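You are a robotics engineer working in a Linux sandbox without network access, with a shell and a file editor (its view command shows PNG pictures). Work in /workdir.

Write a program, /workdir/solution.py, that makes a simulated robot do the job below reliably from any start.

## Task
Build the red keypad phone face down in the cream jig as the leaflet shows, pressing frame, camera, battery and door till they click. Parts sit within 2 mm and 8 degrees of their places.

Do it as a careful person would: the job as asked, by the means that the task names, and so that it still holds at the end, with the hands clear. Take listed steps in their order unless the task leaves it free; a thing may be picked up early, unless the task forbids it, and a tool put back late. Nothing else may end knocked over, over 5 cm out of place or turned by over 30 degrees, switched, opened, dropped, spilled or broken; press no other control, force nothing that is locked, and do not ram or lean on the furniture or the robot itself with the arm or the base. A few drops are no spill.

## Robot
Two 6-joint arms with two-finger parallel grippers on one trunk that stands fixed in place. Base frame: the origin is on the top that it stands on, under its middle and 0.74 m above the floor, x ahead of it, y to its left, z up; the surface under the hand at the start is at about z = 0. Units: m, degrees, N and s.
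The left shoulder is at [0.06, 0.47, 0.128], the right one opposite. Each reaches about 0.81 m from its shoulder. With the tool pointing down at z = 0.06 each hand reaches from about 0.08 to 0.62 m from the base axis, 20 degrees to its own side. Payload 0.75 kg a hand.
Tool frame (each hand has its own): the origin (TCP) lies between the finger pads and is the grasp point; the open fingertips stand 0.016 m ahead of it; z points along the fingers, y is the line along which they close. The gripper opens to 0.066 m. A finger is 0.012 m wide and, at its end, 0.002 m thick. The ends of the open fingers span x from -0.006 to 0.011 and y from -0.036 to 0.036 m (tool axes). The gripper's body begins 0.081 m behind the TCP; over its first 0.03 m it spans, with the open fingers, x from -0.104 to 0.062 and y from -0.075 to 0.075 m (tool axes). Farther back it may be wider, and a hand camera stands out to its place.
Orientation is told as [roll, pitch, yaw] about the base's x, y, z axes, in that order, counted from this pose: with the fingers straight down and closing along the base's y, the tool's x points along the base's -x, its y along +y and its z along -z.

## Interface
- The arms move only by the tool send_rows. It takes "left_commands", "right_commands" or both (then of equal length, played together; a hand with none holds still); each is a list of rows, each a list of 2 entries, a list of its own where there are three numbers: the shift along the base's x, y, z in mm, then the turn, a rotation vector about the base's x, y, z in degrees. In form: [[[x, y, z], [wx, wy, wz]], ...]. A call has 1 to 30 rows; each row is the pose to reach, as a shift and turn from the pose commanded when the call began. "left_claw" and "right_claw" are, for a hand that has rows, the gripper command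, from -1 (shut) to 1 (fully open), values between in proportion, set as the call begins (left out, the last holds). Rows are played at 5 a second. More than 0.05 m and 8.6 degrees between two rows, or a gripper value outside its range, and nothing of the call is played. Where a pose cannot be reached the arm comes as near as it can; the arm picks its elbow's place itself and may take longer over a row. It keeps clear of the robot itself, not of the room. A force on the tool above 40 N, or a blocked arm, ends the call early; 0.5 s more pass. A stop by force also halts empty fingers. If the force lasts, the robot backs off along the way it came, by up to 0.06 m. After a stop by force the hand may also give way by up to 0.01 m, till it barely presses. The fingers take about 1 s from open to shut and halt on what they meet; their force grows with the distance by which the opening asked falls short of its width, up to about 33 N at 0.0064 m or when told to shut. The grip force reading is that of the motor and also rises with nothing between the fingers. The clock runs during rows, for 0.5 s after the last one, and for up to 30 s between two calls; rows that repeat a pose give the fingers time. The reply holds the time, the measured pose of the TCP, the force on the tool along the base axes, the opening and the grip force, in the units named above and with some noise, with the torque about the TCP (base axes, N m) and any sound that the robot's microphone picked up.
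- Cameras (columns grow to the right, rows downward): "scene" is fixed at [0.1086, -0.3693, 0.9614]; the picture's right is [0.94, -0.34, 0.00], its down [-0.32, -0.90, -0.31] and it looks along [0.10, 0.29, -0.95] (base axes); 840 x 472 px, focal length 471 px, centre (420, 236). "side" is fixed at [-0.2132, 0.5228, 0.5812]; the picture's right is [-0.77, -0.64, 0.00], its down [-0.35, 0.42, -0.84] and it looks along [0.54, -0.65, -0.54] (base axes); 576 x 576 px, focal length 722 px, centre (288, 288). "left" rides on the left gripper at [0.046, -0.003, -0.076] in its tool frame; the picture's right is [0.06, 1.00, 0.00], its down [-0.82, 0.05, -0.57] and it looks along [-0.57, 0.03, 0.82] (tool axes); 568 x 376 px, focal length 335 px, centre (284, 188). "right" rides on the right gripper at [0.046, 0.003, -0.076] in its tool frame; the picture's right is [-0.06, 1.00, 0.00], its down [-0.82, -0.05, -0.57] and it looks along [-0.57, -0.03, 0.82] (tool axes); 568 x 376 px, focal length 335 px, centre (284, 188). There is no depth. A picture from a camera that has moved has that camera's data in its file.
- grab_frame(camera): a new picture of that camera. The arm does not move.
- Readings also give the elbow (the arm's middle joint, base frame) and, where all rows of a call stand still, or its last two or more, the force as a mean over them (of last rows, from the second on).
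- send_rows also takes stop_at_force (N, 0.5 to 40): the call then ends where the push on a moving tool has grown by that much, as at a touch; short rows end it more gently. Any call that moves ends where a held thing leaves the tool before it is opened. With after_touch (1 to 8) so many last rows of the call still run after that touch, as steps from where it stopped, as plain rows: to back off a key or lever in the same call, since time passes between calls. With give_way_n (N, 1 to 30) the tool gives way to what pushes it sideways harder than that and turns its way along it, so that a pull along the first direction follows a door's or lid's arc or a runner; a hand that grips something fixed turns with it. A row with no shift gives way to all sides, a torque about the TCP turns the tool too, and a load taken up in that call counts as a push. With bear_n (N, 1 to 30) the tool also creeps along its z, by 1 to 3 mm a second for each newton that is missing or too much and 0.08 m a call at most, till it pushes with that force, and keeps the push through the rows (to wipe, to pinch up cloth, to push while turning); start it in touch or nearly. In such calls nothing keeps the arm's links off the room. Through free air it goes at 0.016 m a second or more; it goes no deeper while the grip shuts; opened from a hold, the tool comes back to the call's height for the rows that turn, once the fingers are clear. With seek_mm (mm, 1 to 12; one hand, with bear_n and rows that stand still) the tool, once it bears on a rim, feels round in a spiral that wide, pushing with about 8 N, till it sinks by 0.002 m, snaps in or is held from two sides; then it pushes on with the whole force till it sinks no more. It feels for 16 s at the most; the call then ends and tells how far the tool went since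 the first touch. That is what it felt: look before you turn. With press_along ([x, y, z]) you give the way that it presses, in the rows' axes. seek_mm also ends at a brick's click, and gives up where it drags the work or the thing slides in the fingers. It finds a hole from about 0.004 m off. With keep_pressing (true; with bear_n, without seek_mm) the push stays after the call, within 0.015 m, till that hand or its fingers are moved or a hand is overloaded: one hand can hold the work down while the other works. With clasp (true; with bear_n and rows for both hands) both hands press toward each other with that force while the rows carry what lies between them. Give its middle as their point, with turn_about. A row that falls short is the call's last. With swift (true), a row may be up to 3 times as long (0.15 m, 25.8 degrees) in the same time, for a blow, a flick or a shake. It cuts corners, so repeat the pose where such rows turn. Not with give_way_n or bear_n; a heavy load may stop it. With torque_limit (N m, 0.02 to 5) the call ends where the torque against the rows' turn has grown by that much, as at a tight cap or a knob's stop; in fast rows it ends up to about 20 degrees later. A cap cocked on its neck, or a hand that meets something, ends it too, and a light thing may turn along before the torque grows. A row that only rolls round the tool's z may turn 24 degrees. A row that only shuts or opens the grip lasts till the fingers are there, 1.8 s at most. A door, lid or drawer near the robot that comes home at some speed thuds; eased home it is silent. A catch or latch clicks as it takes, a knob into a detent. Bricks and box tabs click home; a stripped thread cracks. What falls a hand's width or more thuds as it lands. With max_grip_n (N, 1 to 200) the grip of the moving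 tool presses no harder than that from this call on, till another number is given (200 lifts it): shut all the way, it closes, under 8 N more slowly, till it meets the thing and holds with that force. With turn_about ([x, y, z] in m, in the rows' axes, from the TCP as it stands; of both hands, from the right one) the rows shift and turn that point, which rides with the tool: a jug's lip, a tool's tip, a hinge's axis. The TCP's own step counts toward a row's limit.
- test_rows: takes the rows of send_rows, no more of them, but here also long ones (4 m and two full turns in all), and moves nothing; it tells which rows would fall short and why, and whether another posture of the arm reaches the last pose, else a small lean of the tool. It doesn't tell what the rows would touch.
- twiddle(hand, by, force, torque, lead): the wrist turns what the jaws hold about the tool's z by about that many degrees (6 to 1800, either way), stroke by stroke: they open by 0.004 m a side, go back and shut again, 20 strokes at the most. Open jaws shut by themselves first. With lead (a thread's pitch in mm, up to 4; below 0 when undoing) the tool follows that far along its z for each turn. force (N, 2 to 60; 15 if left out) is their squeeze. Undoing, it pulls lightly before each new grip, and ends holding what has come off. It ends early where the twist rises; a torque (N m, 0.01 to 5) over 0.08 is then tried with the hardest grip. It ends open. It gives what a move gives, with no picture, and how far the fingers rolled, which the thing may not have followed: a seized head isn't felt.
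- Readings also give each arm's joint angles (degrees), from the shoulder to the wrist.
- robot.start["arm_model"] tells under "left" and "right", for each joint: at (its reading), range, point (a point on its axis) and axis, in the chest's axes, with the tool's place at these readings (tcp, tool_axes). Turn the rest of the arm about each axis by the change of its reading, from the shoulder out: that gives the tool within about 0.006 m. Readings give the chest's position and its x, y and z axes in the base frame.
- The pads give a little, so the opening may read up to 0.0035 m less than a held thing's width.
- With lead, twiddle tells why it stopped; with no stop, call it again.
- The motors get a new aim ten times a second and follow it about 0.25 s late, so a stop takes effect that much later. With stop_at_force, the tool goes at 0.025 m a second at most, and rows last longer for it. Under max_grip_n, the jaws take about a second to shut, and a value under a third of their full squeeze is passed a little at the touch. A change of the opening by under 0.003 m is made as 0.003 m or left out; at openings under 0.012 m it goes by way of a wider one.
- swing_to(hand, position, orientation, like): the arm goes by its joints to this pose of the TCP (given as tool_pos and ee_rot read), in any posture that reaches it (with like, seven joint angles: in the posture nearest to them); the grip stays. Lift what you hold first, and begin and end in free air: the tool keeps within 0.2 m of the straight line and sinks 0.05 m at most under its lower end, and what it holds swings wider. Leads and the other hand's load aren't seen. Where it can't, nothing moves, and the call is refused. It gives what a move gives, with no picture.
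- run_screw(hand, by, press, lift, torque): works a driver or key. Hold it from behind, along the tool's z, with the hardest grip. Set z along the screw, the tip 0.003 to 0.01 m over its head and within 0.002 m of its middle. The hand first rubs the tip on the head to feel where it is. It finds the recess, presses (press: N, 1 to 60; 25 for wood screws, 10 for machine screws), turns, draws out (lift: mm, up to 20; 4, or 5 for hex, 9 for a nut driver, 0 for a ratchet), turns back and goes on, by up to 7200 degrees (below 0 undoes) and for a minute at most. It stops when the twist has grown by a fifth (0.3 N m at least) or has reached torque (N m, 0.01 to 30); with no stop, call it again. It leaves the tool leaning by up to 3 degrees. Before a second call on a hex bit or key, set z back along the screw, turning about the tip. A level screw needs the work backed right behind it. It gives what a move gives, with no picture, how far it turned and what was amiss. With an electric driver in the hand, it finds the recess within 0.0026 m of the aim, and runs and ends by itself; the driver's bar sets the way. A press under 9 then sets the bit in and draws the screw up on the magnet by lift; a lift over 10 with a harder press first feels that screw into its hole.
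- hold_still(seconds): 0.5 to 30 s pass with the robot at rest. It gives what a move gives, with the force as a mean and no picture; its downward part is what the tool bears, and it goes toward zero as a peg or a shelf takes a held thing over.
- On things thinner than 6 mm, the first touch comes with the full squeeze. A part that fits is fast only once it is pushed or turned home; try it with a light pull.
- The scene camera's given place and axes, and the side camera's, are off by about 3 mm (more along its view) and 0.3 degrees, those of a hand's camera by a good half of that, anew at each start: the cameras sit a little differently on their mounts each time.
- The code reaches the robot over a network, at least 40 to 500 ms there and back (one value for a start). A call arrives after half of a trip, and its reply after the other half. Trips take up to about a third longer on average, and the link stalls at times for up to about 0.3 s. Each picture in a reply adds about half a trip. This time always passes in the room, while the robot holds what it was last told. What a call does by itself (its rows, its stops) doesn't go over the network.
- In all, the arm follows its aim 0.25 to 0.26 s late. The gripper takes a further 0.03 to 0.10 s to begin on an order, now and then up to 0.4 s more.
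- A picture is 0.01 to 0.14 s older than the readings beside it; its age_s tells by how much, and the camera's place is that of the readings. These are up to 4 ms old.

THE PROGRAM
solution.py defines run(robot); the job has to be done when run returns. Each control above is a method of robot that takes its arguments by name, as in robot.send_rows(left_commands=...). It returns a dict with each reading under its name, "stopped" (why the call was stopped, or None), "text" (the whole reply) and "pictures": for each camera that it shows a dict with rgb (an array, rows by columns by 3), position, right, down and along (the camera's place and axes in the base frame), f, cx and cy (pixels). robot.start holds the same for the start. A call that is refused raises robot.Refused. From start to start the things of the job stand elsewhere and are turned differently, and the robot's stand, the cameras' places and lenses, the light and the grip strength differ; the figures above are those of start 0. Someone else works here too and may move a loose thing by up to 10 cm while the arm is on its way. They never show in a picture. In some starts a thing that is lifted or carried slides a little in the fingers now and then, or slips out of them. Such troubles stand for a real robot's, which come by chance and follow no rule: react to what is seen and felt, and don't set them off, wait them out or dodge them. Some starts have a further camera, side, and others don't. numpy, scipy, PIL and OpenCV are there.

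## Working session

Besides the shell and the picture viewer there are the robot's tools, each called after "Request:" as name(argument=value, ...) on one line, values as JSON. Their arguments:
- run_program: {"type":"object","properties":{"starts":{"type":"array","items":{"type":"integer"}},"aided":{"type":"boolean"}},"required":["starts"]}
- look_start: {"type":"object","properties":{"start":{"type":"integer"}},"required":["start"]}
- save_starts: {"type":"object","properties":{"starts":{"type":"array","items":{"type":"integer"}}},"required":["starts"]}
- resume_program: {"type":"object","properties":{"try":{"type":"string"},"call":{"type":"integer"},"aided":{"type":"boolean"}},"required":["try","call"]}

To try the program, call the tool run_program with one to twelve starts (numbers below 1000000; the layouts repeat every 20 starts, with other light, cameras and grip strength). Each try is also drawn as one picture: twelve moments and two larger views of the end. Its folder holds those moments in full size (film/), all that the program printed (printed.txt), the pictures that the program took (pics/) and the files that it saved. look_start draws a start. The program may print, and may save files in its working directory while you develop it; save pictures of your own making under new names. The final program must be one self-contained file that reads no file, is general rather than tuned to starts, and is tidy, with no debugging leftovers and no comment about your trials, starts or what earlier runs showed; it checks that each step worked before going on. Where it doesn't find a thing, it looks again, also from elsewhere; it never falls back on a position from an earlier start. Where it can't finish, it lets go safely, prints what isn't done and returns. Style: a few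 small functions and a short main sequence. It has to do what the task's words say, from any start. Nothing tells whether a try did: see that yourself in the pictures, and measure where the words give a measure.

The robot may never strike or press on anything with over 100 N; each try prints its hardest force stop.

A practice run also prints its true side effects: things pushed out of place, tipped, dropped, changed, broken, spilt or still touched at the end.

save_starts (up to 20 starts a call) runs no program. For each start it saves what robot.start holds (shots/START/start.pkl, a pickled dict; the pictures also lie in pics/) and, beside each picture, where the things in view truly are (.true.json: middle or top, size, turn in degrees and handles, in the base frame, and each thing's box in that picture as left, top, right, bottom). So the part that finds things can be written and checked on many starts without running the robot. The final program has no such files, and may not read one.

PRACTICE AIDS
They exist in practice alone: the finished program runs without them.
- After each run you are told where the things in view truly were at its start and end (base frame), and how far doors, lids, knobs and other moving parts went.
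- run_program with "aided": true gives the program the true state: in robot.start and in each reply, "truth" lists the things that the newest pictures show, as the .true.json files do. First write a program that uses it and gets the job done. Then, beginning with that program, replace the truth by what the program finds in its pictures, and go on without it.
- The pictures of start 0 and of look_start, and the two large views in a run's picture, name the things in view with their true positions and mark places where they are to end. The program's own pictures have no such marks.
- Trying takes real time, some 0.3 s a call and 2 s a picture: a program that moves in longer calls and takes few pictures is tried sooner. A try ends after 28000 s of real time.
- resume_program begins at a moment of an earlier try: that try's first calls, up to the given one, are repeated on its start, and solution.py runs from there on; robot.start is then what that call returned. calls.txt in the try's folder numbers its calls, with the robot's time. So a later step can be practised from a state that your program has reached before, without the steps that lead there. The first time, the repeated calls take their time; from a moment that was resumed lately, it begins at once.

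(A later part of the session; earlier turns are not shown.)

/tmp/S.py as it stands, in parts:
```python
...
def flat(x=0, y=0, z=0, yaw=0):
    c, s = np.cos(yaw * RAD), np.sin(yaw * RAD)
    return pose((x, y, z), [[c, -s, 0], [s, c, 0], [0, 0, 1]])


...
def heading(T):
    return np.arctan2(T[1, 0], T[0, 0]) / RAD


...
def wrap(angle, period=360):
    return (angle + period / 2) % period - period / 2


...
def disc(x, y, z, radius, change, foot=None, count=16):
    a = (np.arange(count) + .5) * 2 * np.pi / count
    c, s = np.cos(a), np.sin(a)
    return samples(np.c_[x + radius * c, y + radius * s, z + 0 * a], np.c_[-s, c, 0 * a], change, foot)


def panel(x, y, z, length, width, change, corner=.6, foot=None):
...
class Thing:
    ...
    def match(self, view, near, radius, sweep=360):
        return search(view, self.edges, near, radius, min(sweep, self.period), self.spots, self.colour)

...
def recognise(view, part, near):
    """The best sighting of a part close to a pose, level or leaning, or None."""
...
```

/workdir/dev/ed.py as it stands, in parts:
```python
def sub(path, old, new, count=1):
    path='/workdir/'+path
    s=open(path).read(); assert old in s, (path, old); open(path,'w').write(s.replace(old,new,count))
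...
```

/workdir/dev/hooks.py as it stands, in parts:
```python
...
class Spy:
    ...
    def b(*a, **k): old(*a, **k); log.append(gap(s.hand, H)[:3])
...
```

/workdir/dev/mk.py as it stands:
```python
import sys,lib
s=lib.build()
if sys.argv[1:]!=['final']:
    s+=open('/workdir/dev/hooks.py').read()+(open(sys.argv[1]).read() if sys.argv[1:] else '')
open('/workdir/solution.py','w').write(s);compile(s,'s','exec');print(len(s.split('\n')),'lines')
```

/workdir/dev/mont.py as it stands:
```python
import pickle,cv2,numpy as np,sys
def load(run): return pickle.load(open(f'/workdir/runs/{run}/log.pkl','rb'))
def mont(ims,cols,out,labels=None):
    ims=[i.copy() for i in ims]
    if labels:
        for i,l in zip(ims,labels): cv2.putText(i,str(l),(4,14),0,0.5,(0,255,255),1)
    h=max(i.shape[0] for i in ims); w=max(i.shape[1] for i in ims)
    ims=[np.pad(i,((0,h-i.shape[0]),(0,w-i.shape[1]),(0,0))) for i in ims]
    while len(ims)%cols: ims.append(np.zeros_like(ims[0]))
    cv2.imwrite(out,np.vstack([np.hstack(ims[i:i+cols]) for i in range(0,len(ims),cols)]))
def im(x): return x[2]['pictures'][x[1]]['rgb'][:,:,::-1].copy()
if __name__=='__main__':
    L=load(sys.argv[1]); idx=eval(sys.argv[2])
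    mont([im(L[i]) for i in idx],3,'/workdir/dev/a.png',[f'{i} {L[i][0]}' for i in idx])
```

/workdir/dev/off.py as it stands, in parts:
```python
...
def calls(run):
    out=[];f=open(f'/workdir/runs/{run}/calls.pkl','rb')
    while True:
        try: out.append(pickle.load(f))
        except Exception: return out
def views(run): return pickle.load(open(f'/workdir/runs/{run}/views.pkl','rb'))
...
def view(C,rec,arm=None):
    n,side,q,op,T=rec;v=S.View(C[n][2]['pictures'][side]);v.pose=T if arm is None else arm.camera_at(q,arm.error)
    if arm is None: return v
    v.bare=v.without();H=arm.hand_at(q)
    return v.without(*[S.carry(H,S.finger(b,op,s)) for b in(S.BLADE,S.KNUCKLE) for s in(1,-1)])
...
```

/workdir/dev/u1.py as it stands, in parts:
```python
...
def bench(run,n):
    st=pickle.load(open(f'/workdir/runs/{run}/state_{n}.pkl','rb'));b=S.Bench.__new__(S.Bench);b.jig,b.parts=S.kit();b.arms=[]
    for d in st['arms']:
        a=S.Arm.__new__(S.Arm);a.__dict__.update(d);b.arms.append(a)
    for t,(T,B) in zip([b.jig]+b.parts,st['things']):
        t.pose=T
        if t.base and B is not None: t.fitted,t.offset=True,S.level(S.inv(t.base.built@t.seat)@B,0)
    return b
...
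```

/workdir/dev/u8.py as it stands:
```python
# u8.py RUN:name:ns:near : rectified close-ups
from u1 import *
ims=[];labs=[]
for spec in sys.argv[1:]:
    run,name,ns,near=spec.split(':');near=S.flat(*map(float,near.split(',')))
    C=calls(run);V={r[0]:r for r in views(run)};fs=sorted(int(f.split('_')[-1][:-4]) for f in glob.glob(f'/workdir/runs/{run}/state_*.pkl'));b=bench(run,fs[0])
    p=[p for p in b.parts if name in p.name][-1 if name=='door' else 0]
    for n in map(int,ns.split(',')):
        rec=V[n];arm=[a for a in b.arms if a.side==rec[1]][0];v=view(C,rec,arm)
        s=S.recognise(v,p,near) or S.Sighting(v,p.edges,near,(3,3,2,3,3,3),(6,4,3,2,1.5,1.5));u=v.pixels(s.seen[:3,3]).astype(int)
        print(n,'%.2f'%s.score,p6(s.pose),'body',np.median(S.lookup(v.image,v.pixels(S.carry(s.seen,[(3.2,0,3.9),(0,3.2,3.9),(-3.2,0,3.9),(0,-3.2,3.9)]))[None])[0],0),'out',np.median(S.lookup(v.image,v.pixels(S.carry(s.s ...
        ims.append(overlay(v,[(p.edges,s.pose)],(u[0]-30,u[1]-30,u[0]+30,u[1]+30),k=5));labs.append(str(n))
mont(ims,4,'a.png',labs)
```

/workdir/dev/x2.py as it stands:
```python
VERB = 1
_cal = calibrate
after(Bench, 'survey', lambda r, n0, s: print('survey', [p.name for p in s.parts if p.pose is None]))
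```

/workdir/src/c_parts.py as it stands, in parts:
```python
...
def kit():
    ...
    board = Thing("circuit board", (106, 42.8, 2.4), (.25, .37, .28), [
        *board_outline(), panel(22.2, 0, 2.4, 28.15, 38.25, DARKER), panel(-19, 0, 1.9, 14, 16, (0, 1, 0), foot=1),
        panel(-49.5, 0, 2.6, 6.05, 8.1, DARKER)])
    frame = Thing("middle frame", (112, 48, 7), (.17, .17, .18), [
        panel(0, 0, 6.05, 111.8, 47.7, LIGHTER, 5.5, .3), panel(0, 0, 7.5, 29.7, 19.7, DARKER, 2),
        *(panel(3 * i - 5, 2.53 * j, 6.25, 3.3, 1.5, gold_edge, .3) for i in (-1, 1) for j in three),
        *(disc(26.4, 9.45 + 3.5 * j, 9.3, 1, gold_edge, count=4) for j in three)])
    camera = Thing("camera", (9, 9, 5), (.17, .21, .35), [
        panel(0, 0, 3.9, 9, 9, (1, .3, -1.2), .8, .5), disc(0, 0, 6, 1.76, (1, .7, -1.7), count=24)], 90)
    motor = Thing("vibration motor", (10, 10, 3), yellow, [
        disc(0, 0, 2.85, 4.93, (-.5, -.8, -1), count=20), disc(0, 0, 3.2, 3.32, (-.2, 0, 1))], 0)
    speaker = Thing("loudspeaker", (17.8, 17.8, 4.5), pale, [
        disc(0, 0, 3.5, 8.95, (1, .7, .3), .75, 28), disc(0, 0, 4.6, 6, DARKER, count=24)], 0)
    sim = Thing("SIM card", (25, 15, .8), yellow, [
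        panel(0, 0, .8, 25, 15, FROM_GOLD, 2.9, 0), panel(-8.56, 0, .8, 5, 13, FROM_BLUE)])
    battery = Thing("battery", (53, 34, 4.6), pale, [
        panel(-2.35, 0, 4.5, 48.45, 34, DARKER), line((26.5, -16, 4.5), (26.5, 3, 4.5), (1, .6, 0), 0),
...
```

```bash
cd /workdir/dev; cat off.py lib.py | head -80; cat > u9.py <<'EOF'
# camera outline colour alternatives
from u1 import *
def cases():
    for spec in ['042_start3:451,453:140,-368,16,-96','042_start3:486,488,499,501:208,-238,0,-90']:
        run,ns,near=spec.split(':');yield run,list(map(int,ns.split(','))),S.flat(*map(float,near.split(',')))
    for run in ['039_start12','039_start16','039_start18','039_start9','041_start3','041_start8','042_start12']:
        for l in open(f'/workdir/runs/{run}/printed.txt'):
            m=re.match(r'   rec #(\d+) camera ([01]\.\d\d) \[(.*)\]',l)
            if m:
                x=np.array(m.group(3).split(),float);yield run,[int(m.group(1))],S.flat(*x[:3],x[5])
alts=[(1,.3,-1.2),(0,1,-.3),(.3,1,-.3),(.5,1,0),(1,1,.3),(.6,1,-.6),(0,1,-.8)]
print(alts)
for run,ns,near in cases():
    C=calls(run);V={r[0]:r for r in views(run)};fs=sorted(int(f.split('_')[-1][:-4]) for f in glob.glob(f'/workdir/runs/{run}/state_*.pkl'));b=bench(run,fs[0])
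    p=[p for p in b.parts if p.name=='camera'][0]
    for n in ns:
        rec=V[n];arm=[a for a in b.arms if a.side==rec[1]][0];v=view(C,rec,arm);out=''
        for c in alts:
            p.edges=np.vstack([S.panel(0, 0, 3.9, 9, 9, c, .8, .5), S.disc(0, 0, 6, 1.76, (1, .7, -1.7), count=24)])
            s=S.recognise(v,p,near)
            out+=' | %.2f %5.1f'%(s.score,S.wrap(S.heading(s.pose),90)) if s else ' |    none   '
        print(run,n,'z%3.0f'%near[2,3],out,flush=True)
EOF
python u9.py
```

```text
import lib;S=lib.module()
import pickle,numpy as np,cv2,glob,types
from scipy.spatial.transform import Rotation
np.set_printoptions(precision=2,suppress=True,linewidth=200)
def p6(T): return np.r_[T[:3,3],Rotation.from_matrix(T[:3,:3]).as_euler('xyz',degrees=True)]
def calls(run):
    out=[];f=open(f'/workdir/runs/{run}/calls.pkl','rb')
    while True:
        try: out.append(pickle.load(f))
        except Exception: return out
def views(run): return pickle.load(open(f'/workdir/runs/{run}/views.pkl','rb'))
def state(run,n=None):
    fs=sorted(glob.glob(f'/workdir/runs/{run}/state_*.pkl'),key=lambda f:int(f.split('_')[-1][:-4]))
    st=pickle.load(open(fs[-1] if n is None else f'/workdir/runs/{run}/state_{n}.pkl','rb'));A={}
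    for d in st['arms']:
        a=S.Arm.__new__(S.Arm);a.__dict__.update(d);A[a.side]=a
    return A,st
def view(C,rec,arm=None):
    n,side,q,op,T=rec;v=S.View(C[n][2]['pictures'][side]);v.pose=T if arm is None else arm.camera_at(q,arm.error)
    if arm is None: return v
    v.bare=v.without();H=arm.hand_at(q)
    return v.without(*[S.carry(H,S.finger(b,op,s)) for b in(S.BLADE,S.KNUCKLE) for s in(1,-1)])
def bgr(v,g=.8): return np.ascontiguousarray((np.clip(v.image,0,1)**g*255).astype('u1')[:,:,::-1])
def overlay(v,items,box=None,k=2,g=.8):
    a=bgr(v,g);a[v.clear<.5]//=2
    x0,y0,x1,y1=box or (0,0,a.shape[1],a.shape[0]);a=cv2.resize(a[y0:y1,x0:x1],None,fx=k,fy=k,interpolation=cv2.INTER_CUBIC)
    for edges,T in items:
        Tc=S.inv(v.pose)@T;d,J,sh,ok=S.trace(v,edges,Tc,1.5)
        for u,e,o,s in zip(v.pixels(S.carry(Tc,S.facing(edges,S.inv(Tc)[:3,3]))),d,ok,sh):
            if s: cv2.circle(a,tuple(np.round(((u-(x0,y0)+.5)*k-.5)*16).astype(int).tolist()),14,(0,255,0) if o and abs(e)<.7 else (0,0,255),-1,cv2.LINE_AA,4)
    return a
from mont import mont
def rect(v,T,z,box,k=10,g=.6):
    x0,x1,y0,y1=box
    X,Y=np.meshgrid(np.arange(x0,x1,1/k),np.arange(y1,y0,-1/k));P=np.stack([X,Y,0*X+z],-1)
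    a=S.lookup(v.image,v.pixels(S.carry(S.inv(v.pose)@T,P)));a=np.ascontiguousarray((np.clip(a,0,1)**g*255).astype('u1')[:,:,::-1])
    for x in range(int(np.ceil(x0)),int(x1)+1):
        u=int((x-x0)*k);cv2.line(a,(u,0),(u,9 if x%5==0 else 4),(0,255,255),1)
        if x%10==0: cv2.putText(a,str(x),(u-8,22),0,.4,(0,255,255),1)
    for y in range(int(np.ceil(y0)),int(y1)+1):
        u=int((y1-y)*k);cv2.line(a,(0,u),(9 if y%5==0 else 4,u),(0,255,255),1)
        if y%10==0: cv2.putText(a,str(y),(11,u+4),0,.4,(0,255,255),1)
    return a
def jigviews(run,stn=None,lo=0):
    """views of a run with pose given in the jig's frame"""
    C=calls(run);A,st=state(run,stn);jig,_=S.kit();out=[]
    for rec in views(run):
        if rec[0]<lo: continue
        arm=A[rec[1]];v=view(C,rec,arm);j=S.Sighting(v,jig.edges,arm.jig,(1.5,1.5,1,.3,.3,.5),(6,4,3,2,1.5,1.5))
        v.pose=S.inv(j.pose)@v.pose;v.n=rec[0];v.j=j;v.off=S.local_gap(j.pose,arm.jig);out.append(v)
    return out
def fitedges(vs,f,x0,free=None,T=np.eye(4),verbose=True):
    x=np.array(x0,float);free=list(range(len(x))) if free is None else free
    for reach in (5,3,2,1.5,1.5):
        rows=[];rhs=[];E=f(*x);tot=0
        for v in vs:
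            Tc=S.inv(v.pose)@T;d,J,sh,ok=S.trace(v,E,Tc,reach);eye=S.inv(Tc)[:3,3];P=S.facing(E,eye);tot+=sh.sum()
            cols=[]
            for i in free:
                y=x.copy();y[i]+=1e-3;E2=f(*y)
                if len(E2)!=len(E): y[i]-=2e-3;E2=f(*y);cols.append(np.sum(J[:,:3]*(P-S.facing(E2,eye)),1)/1e-3)
                else: cols.append(np.sum(J[:,:3]*(S.facing(E2,eye)-P),1)/1e-3)
            rows.append(np.array(cols).T[ok]);rhs.append(d[ok])
        J=np.vstack(rows);d=np.concatenate(rhs);s=np.zeros(len(free))
        for _ in range(6):
            w=1/(1+((d-J@s)/max(.5,.3*reach))**2)**2;H=J.T*w@J+np.eye(len(free))*.5;s=np.linalg.solve(H,J.T*w@d)
        x[free]+=s
    r=d-J@s
    if verbose: print(x,'in %.2f med %.2f'%(np.sum(abs(r)<.7)/tot,np.median(abs(r))))
    return x
import glob,sys,types
def build(pattern='[a-z]_*.py'):
    return ''.join(open(f).read() for f in sorted(glob.glob('/workdir/src/'+pattern)))
def module():
    m=types.ModuleType('S');sys.modules['S']=m;open('/tmp/S.py','w').write(build());exec(compile(build(),'/tmp/S.py','exec'),m.__dict__);return m
[(1, 0.3, -1.2), (0, 1, -0.3), (0.3, 1, -0.3), (0.5, 1, 0), (1, 1, 0.3), (0.6, 1, -0.6), (0, 1, -0.8)]
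042_start3 451 z 16  | 1.00  -6.2 | 0.91  -5.8 | 0.93  -5.8 | 0.91  -5.9 | 0.91  -5.9 | 0.93  -5.8 | 0.98  -5.7
042_start3 453 z 16  | 1.00  -6.8 | 0.86  -7.6 | 0.89  -7.8 | 0.89  -7.8 | 0.89  -7.9 | 0.89  -7.5 | 0.89  -7.2
042_start3 486 z  0  | 0.55 -11.3 | 0.86  -6.7 | 0.86  -6.8 | 0.89  -7.0 | 0.86  -5.9 | 0.86  -8.1 | 0.66  -2.0
042_start3 488 z  0  | 0.55  12.0 | 0.82  -0.6 | 0.84  -0.3 | 0.86  -0.1 | 0.86  -0.0 | 0.77  -0.5 | 0.55   0.0
042_start3 499 z  0  | 0.55  11.3 | 0.84 -12.1 | 0.77  -0.7 | 0.77  -0.9 | 0.77  -0.7 | 0.82 -12.1 | 0.59  -2.9
042_start3 501 z  0  | 0.55  12.0 | 0.82   1.7 | 0.82   1.7 | 0.82   1.7 | 0.82   1.7 | 0.82   1.8 | 0.55  -0.0
039_start12 326 z 16  | 0.95 -22.8 | 0.98 -21.6 | 0.98 -21.6 | 1.00 -21.6 | 1.00 -21.6 | 0.98 -21.6 | 1.00 -21.3
039_start12 328 z 17  | 1.00 -22.3 | 0.98 -21.9 | 0.98 -21.9 | 0.98 -21.9 | 0.98 -21.8 | 1.00 -22.1 | 1.00 -22.2
039_start16 325 z 15  | 0.91 -33.7 | 0.93 -33.2 | 0.93 -33.3 | 0.93 -33.2 | 0.93 -32.0 | 0.91 -33.1 | 0.91 -33.0
039_start16 327 z 15  | 1.00 -34.1 | 1.00 -35.1 | 1.00 -35.0 | 1.00 -35.1 | 1.00 -35.1 | 1.00 -34.9 | 1.00 -34.7
039_start18 318 z 16  | 0.95  -4.6 | 0.91  -3.2 | 0.91  -3.1 | 0.91  -3.1 | 0.91  -3.0 | 0.93  -3.1 | 0.93  -4.3
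039_start18 320 z 16  | 1.00  -3.4 | 0.95  -2.9 | 0.91  -2.8 | 0.93  -2.8 | 0.93  -2.9 | 0.93  -2.9 | 1.00  -3.4
039_start9 314 z 15  | 0.91  34.3 | 0.91  33.5 | 0.91  33.6 | 0.89  33.6 | 0.89  33.5 | 0.93  33.5 | 0.89  33.4
039_start9 316 z 16  | 1.00  33.2 | 0.95  34.9 | 0.95  34.9 | 0.93  35.1 | 0.93  35.0 | 0.98  34.7 | 1.00  33.3
041_start8 442 z 16  | 1.00  -9.0 | 0.98 -10.1 | 0.98 -10.0 | 0.98 -10.1 | 0.98 -10.0 | 0.98 -10.1 | 1.00 -10.1
041_start8 444 z 16  | 1.00  -8.8 | 0.89  -9.7 | 0.95  -9.6 | 0.93  -9.7 | 0.91  -9.7 | 0.98  -9.4 | 0.98  -8.8
041_start8 483 z  4  | 1.00  -2.7 | 0.93  -2.2 | 0.95  -2.2 | 0.93  -2.4 | 0.93  -2.4 | 0.95  -2.0 | 1.00  -1.8
041_start8 485 z  8  | 1.00  -3.4 | 0.93  -4.0 | 0.95  -3.8 | 0.93  -3.9 | 0.93  -3.9 | 0.98  -3.8 | 0.98  -3.7
042_start12 539 z 16  | 1.00 -22.2 | 0.98 -21.9 | 0.98 -21.8 | 0.98 -21.8 | 0.98 -21.8 | 0.98 -21.9 | 1.00 -22.1
042_start12 541 z 17  | 1.00 -23.0 | 1.00 -23.0 | 1.00 -23.0 | 1.00 -22.9 | 1.00 -22.9 | 1.00 -23.0 | 1.00 -23.0
```

```bash
cd /workdir/dev; cat ed.py; python - <<'EOF'
from ed import *
sub('src/c_parts.py','panel(0, 0, 3.9, 9, 9, (1, .3, -1.2), .8, .5)','panel(0, 0, 3.9, 9, 9, (.6, 1, -.5), .8, .5)')
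EOF
python u8.py 042_start3:camera:451,453:140,-368,16,-96 042_start3:camera:486,488,499,501:208,-238,0,-90; python u6.py 039_start12 039_start16 039_start18 039_start9 041_start3 041_start8 042_start12 042_start3; cat r2.py; cat hooks.py
```

```text
def sub(path, old, new, count=1):
    path='/workdir/'+path
    s=open(path).read(); assert old in s, (path, old); open(path,'w').write(s.replace(old,new,count))
def between(path, a, b, new):
    path='/workdir/'+path
    s=open(path).read(); i=s.index(a); j=s.index(b,i) if b else len(s); open(path,'w').write(s[:i]+new+s[j:])
451 0.93 [ 141.13 -369.11   15.52    0.23   -0.34  -95.8 ] body [0.32 0.3  0.3 ] out [0.55 0.44 0.32]
453 0.89 [ 140.86 -368.89   16.35    0.17   -0.03  -97.63] body [0.23 0.21 0.21] out [0.44 0.35 0.26]
486 0.86 [ 206.45 -234.53   -7.56    7.77   -3.23  -95.57] body [0.28 0.27 0.28] out [0.36 0.42 0.41]
488 0.77 [ 207.23 -237.75    0.2    -0.13   -0.12  -90.52] body [0.21 0.2  0.2 ] out [0.33 0.38 0.37]
499 0.82 [ 208.62 -240.42   -0.43    0.09  -20.37  -96.23] body [0.21 0.2  0.22] out [0.3  0.35 0.35]
501 0.82 [ 208.48 -238.66    0.4     0.02    0.05  -88.26] body [0.22 0.21 0.21] out [0.34 0.38 0.38]
front housing   merit [0.   0.87 0.93 0.99] z [16.2 15.4 16.5 15.7 18.5 16.3 15.7 16.3] sd 0.89 old 0.77 tilt 10.1
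display         merit [0.72 0.74 0.75 0.78] z [16.4 16.1 16.4 16.2 16.7 15.8 16.4 16.5] sd 0.25 old 0.54 tilt 3.0
keymat          merit [0.93 0.94 0.94 0.96] z [16.6 16.2 15.9 16.4 17.  16.5 16.2 16.9] sd 0.34 old 0.33 tilt 0.5
microphone      merit [0.43 1.   1.   1.  ] z [16.5 16.3 16.4 16.9  8.8 16.  16.8 16.8] sd 2.56 old 2.43 tilt 9.5
earpiece        merit [1. 1. 1. 1.] z [16.7 16.4 16.2 17.1 15.8 16.7 16.7 15.9] sd 0.44 old 0.45 tilt 1.4
circuit board   merit [0.74 0.75 0.89 0.92] z [16.5 16.2 15.8 16.1 16.8 16.4 16.1 16.5] sd 0.29 old 0.33 tilt 0.3
middle frame    merit [0.85 0.89 0.94 0.95] z [0.9 0.7 0.6 0.6 0.9 0.9 0.5] sd 0.17 old 0.22 tilt 0.7
camera          merit [0.89 0.91 0.91 0.93] z [16.2 16.3 16.3 16.9 15.5 16.1 15.1] sd 0.53 old 0.61 tilt 1.8
vibration motor merit [0.89 0.92 0.94 0.94] z [16.7 16.8 16.5 16.8 16.6 16.3 16.3] sd 0.17 old 0.23 tilt 2.1
loudspeaker     merit [0.9  0.96 0.96 0.98] z [16.  15.8 15.9 16.4 16.1 16.5 15.8] sd 0.26 old 0.32 tilt 1.6
SIM card        merit [1. 1. 1. 1.] z [16.5 17.  16.5 16.6 16.6 16.4 16.7] sd 0.17 old 0.21 tilt 1.5
battery         merit [0.93 1.   1.   1.  ] z [16.7 16.7 16.5 16.6 16.8 16.8 16.6] sd 0.09 old 0.30 tilt 0.5
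battery door    merit [0.72 0.79 0.81 0.84] z [1.1 0.7 1.2 0.6 1.3 1.2] sd 0.24 old 0.44 tilt 2.6
import re,glob,sys,collections,numpy as np
np.set_printoptions(precision=2,suppress=True,linewidth=200)
D=collections.defaultdict(list)
for f in sorted(sum((glob.glob(f'/workdir/runs/{p}*/printed.txt') for p in sys.argv[1:]),[])):
    part=aim=None
    for l in open(f):
        v=[np.array(x.split(),float) for x in re.findall(r'\[([-\d. e+]+)\]',l)]
        if l.startswith(' located'): part=re.match(r' located #\d+ (.*?) (left|right)',l).group(1); loc=v; aim=None
        if l.startswith('   aim'): aim=v
        if l.startswith(' inspect') and aim is not None:
            D[part].append((f.split('/')[3],aim[0][[0,2,4]],aim[1][:3],v[0],v[1][-1] if len(v)>1 else 0,loc[0][2]-loc[1][2] if len(loc)>1 else np.nan)); aim=None
for p,R in D.items():
    a=np.array([r[2] for r in R]);o=np.array([r[3] for r in R])
    print('%-16s n%d'%(p,len(R)),'x',' '.join('%5.2f'%x for x in o[:,0]),'| y',' '.join('%5.2f'%x for x in o[:,1]))
for r in D['microphone']: print(r[0],'hold',r[1],'aim',r[2],'insp',r[3],'tilt',r[4],'dz %.2f'%r[5])


# ======== dev hooks
import pickle, time, os, traceback
np.set_printoptions(precision=2, suppress=True, linewidth=200)
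NM={'display':'display module','keymat':'rubber keymat','circuit board':'keypad circuit board','camera':'camera module','SIM card':'sim card','battery':'keypad battery'}
class Spy:
    def __init__(s, robot):
        s.r, s.start, s.Refused, s.n, s.truth, s.t = robot, robot.start, robot.Refused, BASE, {}, 0
        s.f = open('calls.pkl', 'wb'); pickle.dump(('start', {}, robot.start), s.f)
    def __getattr__(s, name):
        def call(**kw):
            try: r = getattr(s.r, name)(**kw)
            except s.Refused as e:
                s.n += 1; print('   REFUSED', name, e); pickle.dump((name, kw, None), s.f); raise
            s.n += 1; s.last = r; s.t = r.get('t', s.t); pickle.dump((name, kw, r), s.f); s.f.flush()
            for t in r.get('truth') or []: s.truth[t['name']] = t
            extra = [l for l in r['text'].split('\n') if not l.startswith(('t:', 'left', 'right', 'chest', 'stops so far')) and l.strip()]
            if name != 'grab_frame' and (extra or r['stopped']): print('   ! #%d' % s.n, name, r['stopped'], extra)
            return r
        return call
SPY = None; VIEWS = []; VERB = 1
def p6(T): return np.r_[T[:3, 3], Rotation.from_matrix(T[:3, :3]).as_euler('xyz', degrees=True)]
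def tr(name):
    t = SPY.truth.get(NM.get(name, name))
    return t and np.r_[np.array(t['centre'][:2]) * 1000, np.array(t['foot_top_z']) * 1000, t['yaw'], t['tilt']].round(1)
def after(owner, name, fn):
    old = owner[name] if isinstance(owner, dict) else getattr(owner, name)
    def new(*a, **k):
        n0 = SPY.n; r = old(*a, **k); fn(r, n0, *a, **k); return r
    if isinstance(owner, dict): owner[name] = new
    else: setattr(owner, name, new)
LAST = [0, 0]; SIGHTS = []
def _s(r, n0, s, view, edges, guess, *a, **k):
    LAST[:] = s, guess; SIGHTS.append(s)
    if VERB > 1: print('     sight n%d score %.2f shown %.2f' % (len(edges), s.score, s.shown), local_gap(s.pose, guess))
after(Sighting, '__init__', _s)
after(Arm, 'settle', lambda r, n0, s, goal, *a, **k: VERB and print('   settle %s %d calls' % (r, SPY.n - n0), local_gap(s.hand, goal)))
INH = [None]
after(globals(), 'in_hand', lambda r, n0, *a: INH.__setitem__(0, r))
SEAT = [None]
after(Bench, 'seat', lambda r, n0, *a: SEAT.__setitem__(0, r))
after(Bench, 'aim', lambda r, n0, s, p: VERB and print('   aim #%d' % SPY.n, '%.2f' % INH[0].score, 'hold', p6(s.held), 'on seat', local_gap(s.busy.hand @ s.held, SEAT[0]), 'base', p6(p.base.built)[[0, 1, 5]], 'true', tr(p.name)))
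after(Arm, 'look', lambda r, n0, s: VIEWS.append((SPY.n - BASE, s.side, s.q.copy(), s.opening, r.pose)))
after(globals(), 'calibrate', lambda r, n0, arm, jig: print('cal', arm.side, arm.error, p6(arm.jig), 't', SPY.t))
after(Bench, 'locate', lambda r, n0, s, p: print(' located #%d' % SPY.n, p.name, s.busy.side, p6(p.pose)[[0, 1, 2, 5]], 'true', tr(p.name)))
after(Bench, 'pick', lambda r, n0, s, p: print(' picked #%d' % SPY.n, 'width %.1f' % s.busy.opening, 'force', s.busy.reply[s.busy.side + '_grasp_force'], 'hold', p6(s.held)))
after(globals(), 'recognise', lambda r, n0, v, p, *a, **k: VERB and print('   rec #%d' % SPY.n, p.name, r and '%.2f' % r.score, r and p6(r.pose)))
after(Bench, 'inspect', lambda r, n0, s, p: print(' inspect #%d' % SPY.n, 'miss %.2f' % r[1], ' '.join('%.2f' % x.score for x in SIGHTS[-2:]), p6(p.offset)[[0, 1, 5]], 'true', tr(p.name)))
after(Bench, 'press', lambda r, n0, s, p, *a: print(' press #%d' % SPY.n, 'height %.2f' % r, 'F', FORCE[-2]))
after(globals(), 'triangulate', lambda r, n0, *a: VERB and print('   tri %.2f' % r[1], p6(r[0])))
FORCE = []; FITS = []
after(Arm, 'bear', lambda r, n0, s, q, f, *a, **k: FORCE.append(-f[2]))
def _f(r, n0, s, p):
    FITS.append(p); print('FIT #%d t%.0f' % (SPY.n, SPY.t), p.name); save(s)
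after(Bench, 'fit', _f)
def save(b):
    r = b.robot; b.robot = None
    for a in b.arms: a.robot = None
    import io
    st = dict(arms=[dict(a.__dict__) for a in b.arms], busy=b.busy and b.busy.side, things=[(t.pose, t.built if t.fitted or not t.base else None) for t in [b.jig] + b.parts])
    pickle.dump(st, open('state_%d.pkl' % (SPY.n), 'wb')); b.robot = r
    for a in b.arms: a.robot = r
def restore(robot, path):
    st = pickle.load(open(path, 'rb')); b = Bench.__new__(Bench); b.robot = robot; b.jig, b.parts = kit(); b.held = b.taken = None; b.missed = False; b.arms = []
    for d in st['arms']:
        a = Arm.__new__(Arm); a.__dict__.update(d); a.robot = robot; a.clicks = 0; b.arms.append(a)
    b.busy = {a.side: a for a in b.arms}.get(st['busy'])
    for t, (T, B) in zip([b.jig] + b.parts, st['things']):
        t.pose = T
        if t.base and B is not None: t.fitted, t.offset = True, level(inv(t.base.built @ t.seat) @ B, 0)
    return b
BASE = 0; final_run = run; main = None
def run(robot):
    global SPY
    SPY = Spy(robot); t0 = time.time()
    try: (main or final_run)(SPY)
    except Exception: print(traceback.format_exc()[-1200:])
    pickle.dump(VIEWS, open('views.pkl', 'wb')); print('calls', SPY.n, 'sim', SPY.t, 'real %.0f' % (time.time() - t0), 'cpu %.0f' % time.process_time(), 'fitted', len(FITS), ' ' * 3000)

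def orbit(b, arm, places, stances, dist=128):
    b.use(arm)
    for place in places:
        for st in stances:
            goal = arm.vantage(carry(arm.jig, place), dist, *st)
            goal = raised(goal, max(0, 36 - goal[2, 3]))
            if arm.joints(goal) is not None and not arm.intrusion(goal): arm.travel(goal, OPEN); arm.look()
_drag = Arm.drag
def drag(s, way, sink):
    H = s.hand; old = s.bear; log = []
    def b(*a, **k): old(*a, **k); log.append(gap(s.hand, H)[:3])
    s.bear = b
    try: return _drag(s, way, sink)
    finally: del s.bear; print('   drag', way, len(log), log[-1])
Arm.drag = drag
```

```bash
cd /workdir/dev; python mk.py x2.py
```

```text
1264 lines
```

Request:
run_program(starts=[10,11,13,14,15,17,19,21], aided=true)

```text
start 10: the program ran to its end; ended at 1003 s after 538 calls; force stops 0; side effects: none; picture: runs/043_start10/film.png
truly, at the start (base frame, m): front housing middle [0.217, 0.192, 0.02], turned -83.0 degrees; rubber keymat middle [0.29, 0.237, 0.018], turned -83.0 degrees; display module middle [0.299, 0.162, 0.018], turned -83.0 degrees; earpiece middle [0.225, -0.127, 0.018], turned -89.0 degrees; keypad circuit board middle [0.374, 0.21, 0.017], turned -83.0 degrees; loudspeaker middle [0.299, -0.126, 0.018], turned -89.0 degrees; vibration motor middle [0.3, -0.181, 0.018], turned -89.0 degrees; sim card middle [0.301, -0.231, 0.016], turned -89.0 degrees; middle frame middle [0.166, 0.038, 0.005], turned 37.0 degrees; camera module middle [0.227, -0.227, 0.019], turned -89.0 degrees; keypad battery middle [0.378, -0.175, 0.019], turned -89.0 degrees; battery door middle [0.348, 0.021, 0.004], turned -93.0 degrees; small parts rest middle [0.308, -0.176, 0.008], turned -89.0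 degrees; housing parts rest middle [0.296, 0.201, 0.008], turned -83.0 degrees; keypad phone leaflet middle [0.585, 0.008, 0.133], turned -93.0 degrees; button cap middle [0.34, 0.365, 0.015], turned -90.0 degrees
truly, at the end (base frame, m): front housing middle [0.26, 0.011, 0.016], turned -90.0 degrees; keypad circuit board middle [0.26, 0.011, 0.018], turned -90.0 degrees; loudspeaker middle [0.251, 0.051, 0.024], turned -77.0 degrees; sim card middle [0.26, 0.011, 0.022], turned -90.0 degrees; middle frame middle [0.26, 0.011, 0.02], turned -90.0 degrees; keypad battery middle [0.26, 0.011, 0.025], turned -90.0 degrees; battery door middle [0.26, 0.011, 0.025], turned -90.0 degrees; charge indicator middle [0.235, 0.365, 0.014], turned -90.0 degrees; torch module middle [0.29, 0.365, 0.014], turned -90.0 degrees; spring plate middle [0.24, 0.46, 0.018], turned -90.0 degrees; copper contact plate middle [0.318, 0.46, 0.021], turned -90.0 degrees; button cap middle [0.34, 0.365, 0.015], turned -90.0 degrees; circuit parts rest middle [0.318, 0.425, 0.008], turned -90.0 degrees; port cover middle [0.395, 0.365, 0.02], turned -90.0 degrees; charging board middle [0.396, 0.46, 0.021], turned -90.0 degrees; housing parts rest middle [0.296, 0.201, 0.008], turned -83.0 degrees

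start 11: the program ran to its end; ended at 918 s after 507 calls; force stops 0; side effects: none; picture: runs/043_start11/film.png
truly, at the start (base frame, m): front housing middle [0.27, 0.159, 0.02], turned -92.0 degrees; rubber keymat middle [0.349, 0.194, 0.018], turned -92.0 degrees; display module middle [0.347, 0.118, 0.018], turned -92.0 degrees; earpiece middle [0.277, -0.206, 0.018], turned -92.0 degrees; keypad circuit board middle [0.428, 0.154, 0.017], turned -92.0 degrees; loudspeaker middle [0.351, -0.209, 0.018], turned -92.0 degrees; vibration motor middle [0.349, -0.264, 0.018], turned -92.0 degrees; sim card middle [0.347, -0.314, 0.016], turned -92.0 degrees; middle frame middle [0.154, -0.162, 0.005], turned 123.0 degrees; camera module middle [0.274, -0.306, 0.019], turned -92.0 degrees; keypad battery middle [0.427, -0.262, 0.019], turned -92.0 degrees; battery door middle [0.352, -0.101, 0.004], turned 136.0 degrees; housing parts rest middle [0.35, 0.157, 0.008], turned -92.0 degrees; keypad phone leaflet middle [0.587, 0.036, 0.133], turned -90.0 degrees; small parts rest middle [0.357, -0.259, 0.008], turned -92.0 degrees; port cover middle [0.395, 0.315, 0.02], turned -90.0 degrees
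truly, at the end (base frame, m): front housing middle [0.26, -0.04, 0.016], turned -90.0 degrees; rubber keymat middle [0.26, -0.018, 0.015], turned -90.0 degrees; display module middle [0.26, -0.062, 0.015], turned -90.0 degrees; earpiece middle [0.26, -0.089, 0.015], turned -90.0 degrees; keypad circuit board middle [0.26, -0.04, 0.018], turned -90.0 degrees; loudspeaker middle [0.256, 0.005, 0.026], turned -89.0 degrees; vibration motor middle [0.272, 0.001, 0.023], turned -86.0 degrees; sim card middle [0.26, -0.04, 0.022], turned -90.0 degrees; middle frame middle [0.26, -0.04, 0.02], turned -90.0 degrees; camera module middle [0.26, -0.082, 0.024], turned -90.0 degrees; keypad battery middle [0.26, -0.04, 0.025], turned -90.0 degrees; battery door middle [0.26, -0.04, 0.025], turned -90.0 degrees; spring plate middle [0.24, 0.41, 0.018], turned -90.0 degrees; copper contact plate middle [0.318, 0.41, 0.021], turned -90.0 degrees; charge indicator middle [0.235, 0.315, 0.014], turned -90.0 degrees; torch module middle [0.29, 0.315, 0.014], turned -90.0 degrees

start 13: the program ran to its end; ended at 1240 s after 774 calls; force stops 0; side effects: none; picture: runs/043_start13/film.png
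truly, at the start (base frame, m): front housing middle [0.131, 0.231, 0.02], turned -89.0 degrees; rubber keymat middle [0.208, 0.27, 0.018], turned -89.0 degrees; display module middle [0.21, 0.194, 0.018], turned -89.0 degrees; earpiece middle [0.185, -0.144, 0.018], turned -84.0 degrees; keypad circuit board middle [0.289, 0.235, 0.017], turned -89.0 degrees; loudspeaker middle [0.259, -0.136, 0.018], turned -84.0 degrees; sim card middle [0.27, -0.241, 0.016], turned -84.0 degrees; middle frame middle [0.339, -0.015, 0.005], turned -95.0 degrees; camera module middle [0.196, -0.243, 0.019], turned -84.0 degrees; keypad battery middle [0.342, -0.178, 0.019], turned -84.0 degrees; battery door middle [0.426, -0.01, 0.004], turned -88.0 degrees; small parts rest middle [0.272, -0.185, 0.008], turned -84.0 degrees; housing parts rest middle [0.211, 0.233, 0.008], turned -89.0 degrees; keypad phone leaflet middle [0.579, -0.048, 0.133], turned -88.0 degrees; button cap middle [0.34, 0.365, 0.015], turned -90.0 degrees; torch module middle [0.29, 0.365, 0.014], turned -90.0 degrees
truly, at the end (base frame, m): front housing middle [0.26, 0.01, 0.016], turned -90.0 degrees; rubber keymat middle [0.26, 0.033, 0.015], turned -89.0 degrees; display module middle [0.26, -0.011, 0.015], turned -90.0 degrees; earpiece middle [0.26, -0.038, 0.015], turned -90.0 degrees; keypad circuit board middle [0.26, 0.01, 0.018], turned -90.0 degrees; loudspeaker middle [0.251, 0.051, 0.024], turned -81.0 degrees; sim card middle [0.26, 0.011, 0.022], turned -91.0 degrees; middle frame middle [0.26, 0.01, 0.02], turned -90.0 degrees; camera module middle [0.26, -0.032, 0.024], turned -90.0 degrees; keypad battery middle [0.26, 0.01, 0.025], turned -90.0 degrees; battery door middle [0.26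, 0.01, 0.025], turned -90.0 degrees; charge indicator middle [0.235, 0.365, 0.014], turned -90.0 degrees; torch module middle [0.29, 0.365, 0.014], turned -90.0 degrees; spring plate middle [0.24, 0.46, 0.018], turned -90.0 degrees; copper contact plate middle [0.318, 0.46, 0.021], turned -90.0 degrees; button cap middle [0.34, 0.365, 0.015], turned -90.0 degrees

start 14: the program ran to its end; ended at 1660 s after 716 calls; force stops 0; side effects: none; picture: runs/043_start14/film.png
truly, at the start (base frame, m): front housing middle [0.244, 0.222, 0.02], turned -97.0 degrees; rubber keymat middle [0.327, 0.249, 0.018], turned -97.0 degrees; display module middle [0.317, 0.173, 0.018], turned -97.0 degrees; keypad circuit board middle [0.401, 0.202, 0.017], turned -97.0 degrees; loudspeaker middle [0.339, -0.162, 0.018], turned -106.0 degrees; sim card middle [0.31, -0.263, 0.016], turned -106.0 degrees; middle frame middle [0.127, -0.154, 0.005], turned 99.0 degrees; keypad battery middle [0.4, -0.232, 0.019], turned -106.0 degrees; battery door middle [0.364, 0.023, 0.004], turned -65.0 degrees; small parts rest middle [0.333, -0.213, 0.008], turned -106.0 degrees; housing parts rest middle [0.324, 0.212, 0.008], turned -97.0 degrees; keypad phone leaflet middle [0.605, 0.081, 0.133], turned -93.0 degrees; button cap middle [0.34, 0.365, 0.015], turned -90.0 degrees; port cover middle [0.395, 0.365, 0.02], turned -90.0 degrees; torch module middle [0.29, 0.365, 0.014], turned -90.0 degrees; charge indicator middle [0.235, 0.365, 0.014], turned -90.0 degrees
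truly, at the end (base frame, m): front housing middle [0.26, 0.01, 0.016], turned -90.0 degrees; rubber keymat middle [0.26, 0.033, 0.015], turned -90.0 degrees; display module middle [0.26, -0.011, 0.015], turned -90.0 degrees; loudspeaker middle [0.251, 0.051, 0.024], turned -89.0 degrees; sim card middle [0.26, 0.011, 0.022], turned -90.0 degrees; middle frame middle [0.26, 0.01, 0.02], turned -90.0 degrees; keypad battery middle [0.26, 0.01, 0.025], turned -90.0 degrees; battery door middle [0.26, 0.01, 0.025], turned -90.0 degrees; charge indicator middle [0.235, 0.365, 0.014], turned -90.0 degrees; spring plate middle [0.24, 0.46, 0.018], turned -90.0 degrees; copper contact plate middle [0.318, 0.46, 0.021], turned -90.0 degrees; circuit parts rest middle [0.318, 0.425, 0.008], turned -90.0 degrees; port cover middle [0.395, 0.365, 0.02], turned -90.0 degrees; charging board middle [0.396, 0.46, 0.021], turned -90.0 degrees; housing parts rest middle [0.324, 0.212, 0.008], turned -97.0 degrees; small parts rest middle [0.333, -0.213, 0.008], turned -106.0 degrees

start 15: the program ran to its end; ended at 926 s after 553 calls; force stops 0; side effects: none; picture: runs/043_start15/film.png
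truly, at the start (base frame, m): front housing middle [0.192, 0.19, 0.02], turned -85.0 degrees; rubber keymat middle [0.267, 0.233, 0.018], turned -85.0 degrees; display module middle [0.273, 0.158, 0.018], turned -85.0 degrees; earpiece middle [0.254, -0.103, 0.018], turned -96.0 degrees; microphone middle [0.249, -0.153, 0.018], turned -96.0 degrees; keypad circuit board middle [0.35, 0.203, 0.017], turned -85.0 degrees; loudspeaker middle [0.328, -0.111, 0.018], turned -96.0 degrees; vibration motor middle [0.322, -0.166, 0.018], turned -96.0 degrees; sim card middle [0.316, -0.216, 0.016], turned -96.0 degrees; middle frame middle [0.123, -0.199, 0.005], turned -81.0 degrees; camera module middle [0.243, -0.202, 0.019], turned -96.0 degrees; keypad battery middle [0.4, -0.169, 0.019], turned -96.0 degrees; battery door middle [0.377, 0.017, 0.004], turned -13.0 degrees; small parts rest middle [0.33, -0.162, 0.008], turned -96.0 degrees; housing parts rest middle [0.272, 0.197, 0.008], turned -85.0 degrees; keypad phone leaflet middle [0.603, 0.09, 0.133], turned -89.0 degrees
truly, at the end (base frame, m): front housing middle [0.26, 0.01, 0.016], turned -90.0 degrees; rubber keymat middle [0.259, 0.032, 0.015], turned -90.0 degrees; display module middle [0.26, -0.012, 0.015], turned -90.0 degrees; earpiece middle [0.26, -0.039, 0.015], turned -90.0 degrees; microphone middle [0.259, 0.059, 0.015], turned -89.0 degrees; keypad circuit board middle [0.259, 0.01, 0.018], turned -90.0 degrees; loudspeaker middle [0.251, 0.052, 0.024], turned -92.0 degrees; vibration motor middle [0.271, 0.051, 0.023], turned -92.0 degrees; sim card middle [0.259, 0.01, 0.022], turned -90.0 degrees; middle frame middle [0.26, 0.01, 0.02], turned -90.0 degrees; camera module middle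 [0.26, -0.032, 0.024], turned -90.0 degrees; keypad battery middle [0.26, 0.01, 0.025], turned -90.0 degrees; battery door middle [0.26, 0.01, 0.025], turned -90.0 degrees; charge indicator middle [0.235, 0.365, 0.014], turned -90.0 degrees; torch module middle [0.29, 0.365, 0.014], turned -90.0 degrees; spring plate middle [0.24, 0.46, 0.018], turned -90.0 degrees

start 17: the program ran to its end; ended at 1093 s after 597 calls; force stops 0; side effects: none; picture: runs/043_start17/film.png
truly, at the start (base frame, m): front housing middle [0.138, 0.193, 0.02], turned -86.0 degrees; rubber keymat middle [0.214, 0.236, 0.018], turned -86.0 degrees; display module middle [0.219, 0.16, 0.018], turned -86.0 degrees; keypad circuit board middle [0.296, 0.205, 0.017], turned -86.0 degrees; loudspeaker middle [0.364, -0.158, 0.018], turned -92.0 degrees; vibration motor middle [0.362, -0.213, 0.018], turned -92.0 degrees; sim card middle [0.361, -0.263, 0.016], turned -92.0 degrees; middle frame middle [0.156, -0.145, 0.005], turned 119.0 degrees; keypad battery middle [0.44, -0.21, 0.019], turned -92.0 degrees; battery door middle [0.407, -0.003, 0.004], turned 105.0 degrees; small parts rest middle [0.37, -0.208, 0.008], turned -92.0 degrees; housing parts rest middle [0.218, 0.199, 0.008], turned -86.0 degrees; keypad phone leaflet middle [0.59, 0.132, 0.133], turned -84.0 degrees; button cap middle [0.34, 0.365, 0.015], turned -90.0 degrees; port cover middle [0.395, 0.365, 0.02], turned -90.0 degrees; torch module middle [0.29, 0.365, 0.014], turned -90.0 degrees
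truly, at the end (base frame, m): front housing middle [0.26, 0.011, 0.016], turned -90.0 degrees; rubber keymat middle [0.26, 0.033, 0.015], turned -90.0 degrees; display module middle [0.26, -0.011, 0.015], turned -90.0 degrees; keypad circuit board middle [0.26, 0.011, 0.018], turned -90.0 degrees; loudspeaker middle [0.251, 0.052, 0.024], turned -88.0 degrees; sim card middle [0.26, 0.011, 0.022], turned -90.0 degrees; middle frame middle [0.26, 0.011, 0.02], turned -90.0 degrees; keypad battery middle [0.26, 0.011, 0.025], turned -90.0 degrees; battery door middle [0.26, 0.011, 0.025], turned -90.0 degrees; charge indicator middle [0.235, 0.365, 0.014], turned -90.0 degrees; torch module middle [0.29, 0.365, 0.014], turned -90.0 degrees; spring plate middle [0.24, 0.46, 0.018], turned -90.0 degrees; button cap middle [0.34, 0.365, 0.015], turned -90.0 degrees; copper contact plate middle [0.318, 0.46, 0.021], turned -90.0 degrees; circuit parts rest middle [0.318, 0.425, 0.008], turned -90.0 degrees; port cover middle [0.395, 0.365, 0.02], turned -90.0 degrees

start 19: the program ran to its end; ended at 967 s after 579 calls; force stops 0; side effects: none; picture: runs/043_start19/film.png
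truly, at the start (base frame, m): front housing middle [0.212, 0.222, 0.02], turned -88.0 degrees; rubber keymat middle [0.289, 0.262, 0.018], turned -88.0 degrees; display module middle [0.291, 0.186, 0.018], turned -88.0 degrees; earpiece middle [0.136, -0.147, 0.018], turned -88.0 degrees; keypad circuit board middle [0.37, 0.227, 0.017], turned -88.0 degrees; loudspeaker middle [0.21, -0.145, 0.018], turned -88.0 degrees; vibration motor middle [0.212, -0.2, 0.018], turned -88.0 degrees; sim card middle [0.213, -0.25, 0.016], turned -88.0 degrees; middle frame middle [0.125, 0.023, 0.005], turned 60.0 degrees; camera module middle [0.139, -0.247, 0.019], turned -88.0 degrees; keypad battery middle [0.289, -0.192, 0.019], turned -88.0 degrees; battery door middle [0.362, -0.04, 0.004], turned -129.0 degrees; housing parts rest middle [0.292, 0.225, 0.008], turned -88.0 degrees; small parts rest middle [0.219, -0.194, 0.008], turned -88.0 degrees; keypad phone leaflet middle [0.564, 0.121, 0.133], turned -90.0 degrees; button cap middle [0.34, 0.365, 0.015], turned -90.0 degrees
truly, at the end (base frame, m): front housing middle [0.26, 0.011, 0.016], turned -90.0 degrees; rubber keymat middle [0.26, 0.033, 0.015], turned -90.0 degrees; display module middle [0.26, -0.011, 0.015], turned -90.0 degrees; earpiece middle [0.26, -0.038, 0.015], turned -89.0 degrees; keypad circuit board middle [0.26, 0.011, 0.018], turned -90.0 degrees; loudspeaker middle [0.251, 0.054, 0.025], turned -96.0 degrees; sim card middle [0.26, 0.01, 0.022], turned -90.0 degrees; middle frame middle [0.26, 0.011, 0.02], turned -90.0 degrees; camera module middle [0.26, -0.031, 0.024], turned -91.0 degrees; keypad battery middle [0.26, 0.011, 0.025], turned -90.0 degrees; battery door middle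 [0.26, 0.011, 0.025], turned -90.0 degrees; charge indicator middle [0.235, 0.365, 0.014], turned -90.0 degrees; torch module middle [0.29, 0.365, 0.014], turned -90.0 degrees; spring plate middle [0.24, 0.46, 0.018], turned -90.0 degrees; copper contact plate middle [0.318, 0.46, 0.021], turned -90.0 degrees; button cap middle [0.34, 0.365, 0.015], turned -90.0 degrees

start 21: the program ran to its end; ended at 1133 s after 723 calls; force stops 0; side effects: none; picture: runs/043_start21/film.png
truly, at the start (base frame, m): front housing middle [0.251, 0.195, 0.02], turned -91.0 degrees; rubber keymat middle [0.329, 0.231, 0.018], turned -91.0 degrees; display module middle [0.328, 0.155, 0.018], turned -91.0 degrees; earpiece middle [0.192, -0.113, 0.018], turned -113.0 degrees; keypad circuit board middle [0.409, 0.192, 0.017], turned -91.0 degrees; loudspeaker middle [0.26, -0.141, 0.018], turned -113.0 degrees; sim card middle [0.219, -0.238, 0.016], turned -113.0 degrees; middle frame middle [0.109, 0.086, 0.005], turned 160.0 degrees; camera module middle [0.153, -0.205, 0.019], turned -113.0 degrees; keypad battery middle [0.312, -0.218, 0.019], turned -113.0 degrees; battery door middle [0.383, 0.028, 0.004], turned -61.0 degrees; housing parts rest middle [0.331, 0.193, 0.008], turned -91.0 degrees; small parts rest middle [0.248, -0.191, 0.008], turned -113.0 degrees; port cover middle [0.395, 0.365, 0.02], turned -90.0 degrees; torch module middle [0.29, 0.365, 0.014], turned -90.0 degrees; charge indicator middle [0.235, 0.365, 0.014], turned -90.0 degrees
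truly, at the end (base frame, m): front housing middle [0.26, 0.01, 0.016], turned -90.0 degrees; rubber keymat middle [0.26, 0.032, 0.015], turned -90.0 degrees; display module middle [0.26, -0.012, 0.015], turned -90.0 degrees; earpiece middle [0.26, -0.039, 0.015], turned -90.0 degrees; keypad circuit board middle [0.26, 0.01, 0.018], turned -90.0 degrees; loudspeaker middle [0.251, 0.051, 0.024], turned -75.0 degrees; sim card middle [0.26, 0.01, 0.022], turned -90.0 degrees; middle frame middle [0.26, 0.01, 0.02], turned -90.0 degrees; camera module middle [0.26, -0.032, 0.024], turned -90.0 degrees; keypad battery middle [0.26, 0.01, 0.025], turned -90.0 degrees; battery door middle [0.26, 0.01, 0.025], turned -90.0 degrees; charge indicator middle [0.235, 0.365, 0.014], turned -90.0 degrees; torch module middle [0.29, 0.365, 0.014], turned -90.0 degrees; spring plate middle [0.24, 0.46, 0.018], turned -90.0 degrees; copper contact plate middle [0.318, 0.46, 0.021], turned -90.0 degrees; circuit parts rest middle [0.318, 0.425, 0.008], turned -90.0 degrees
```

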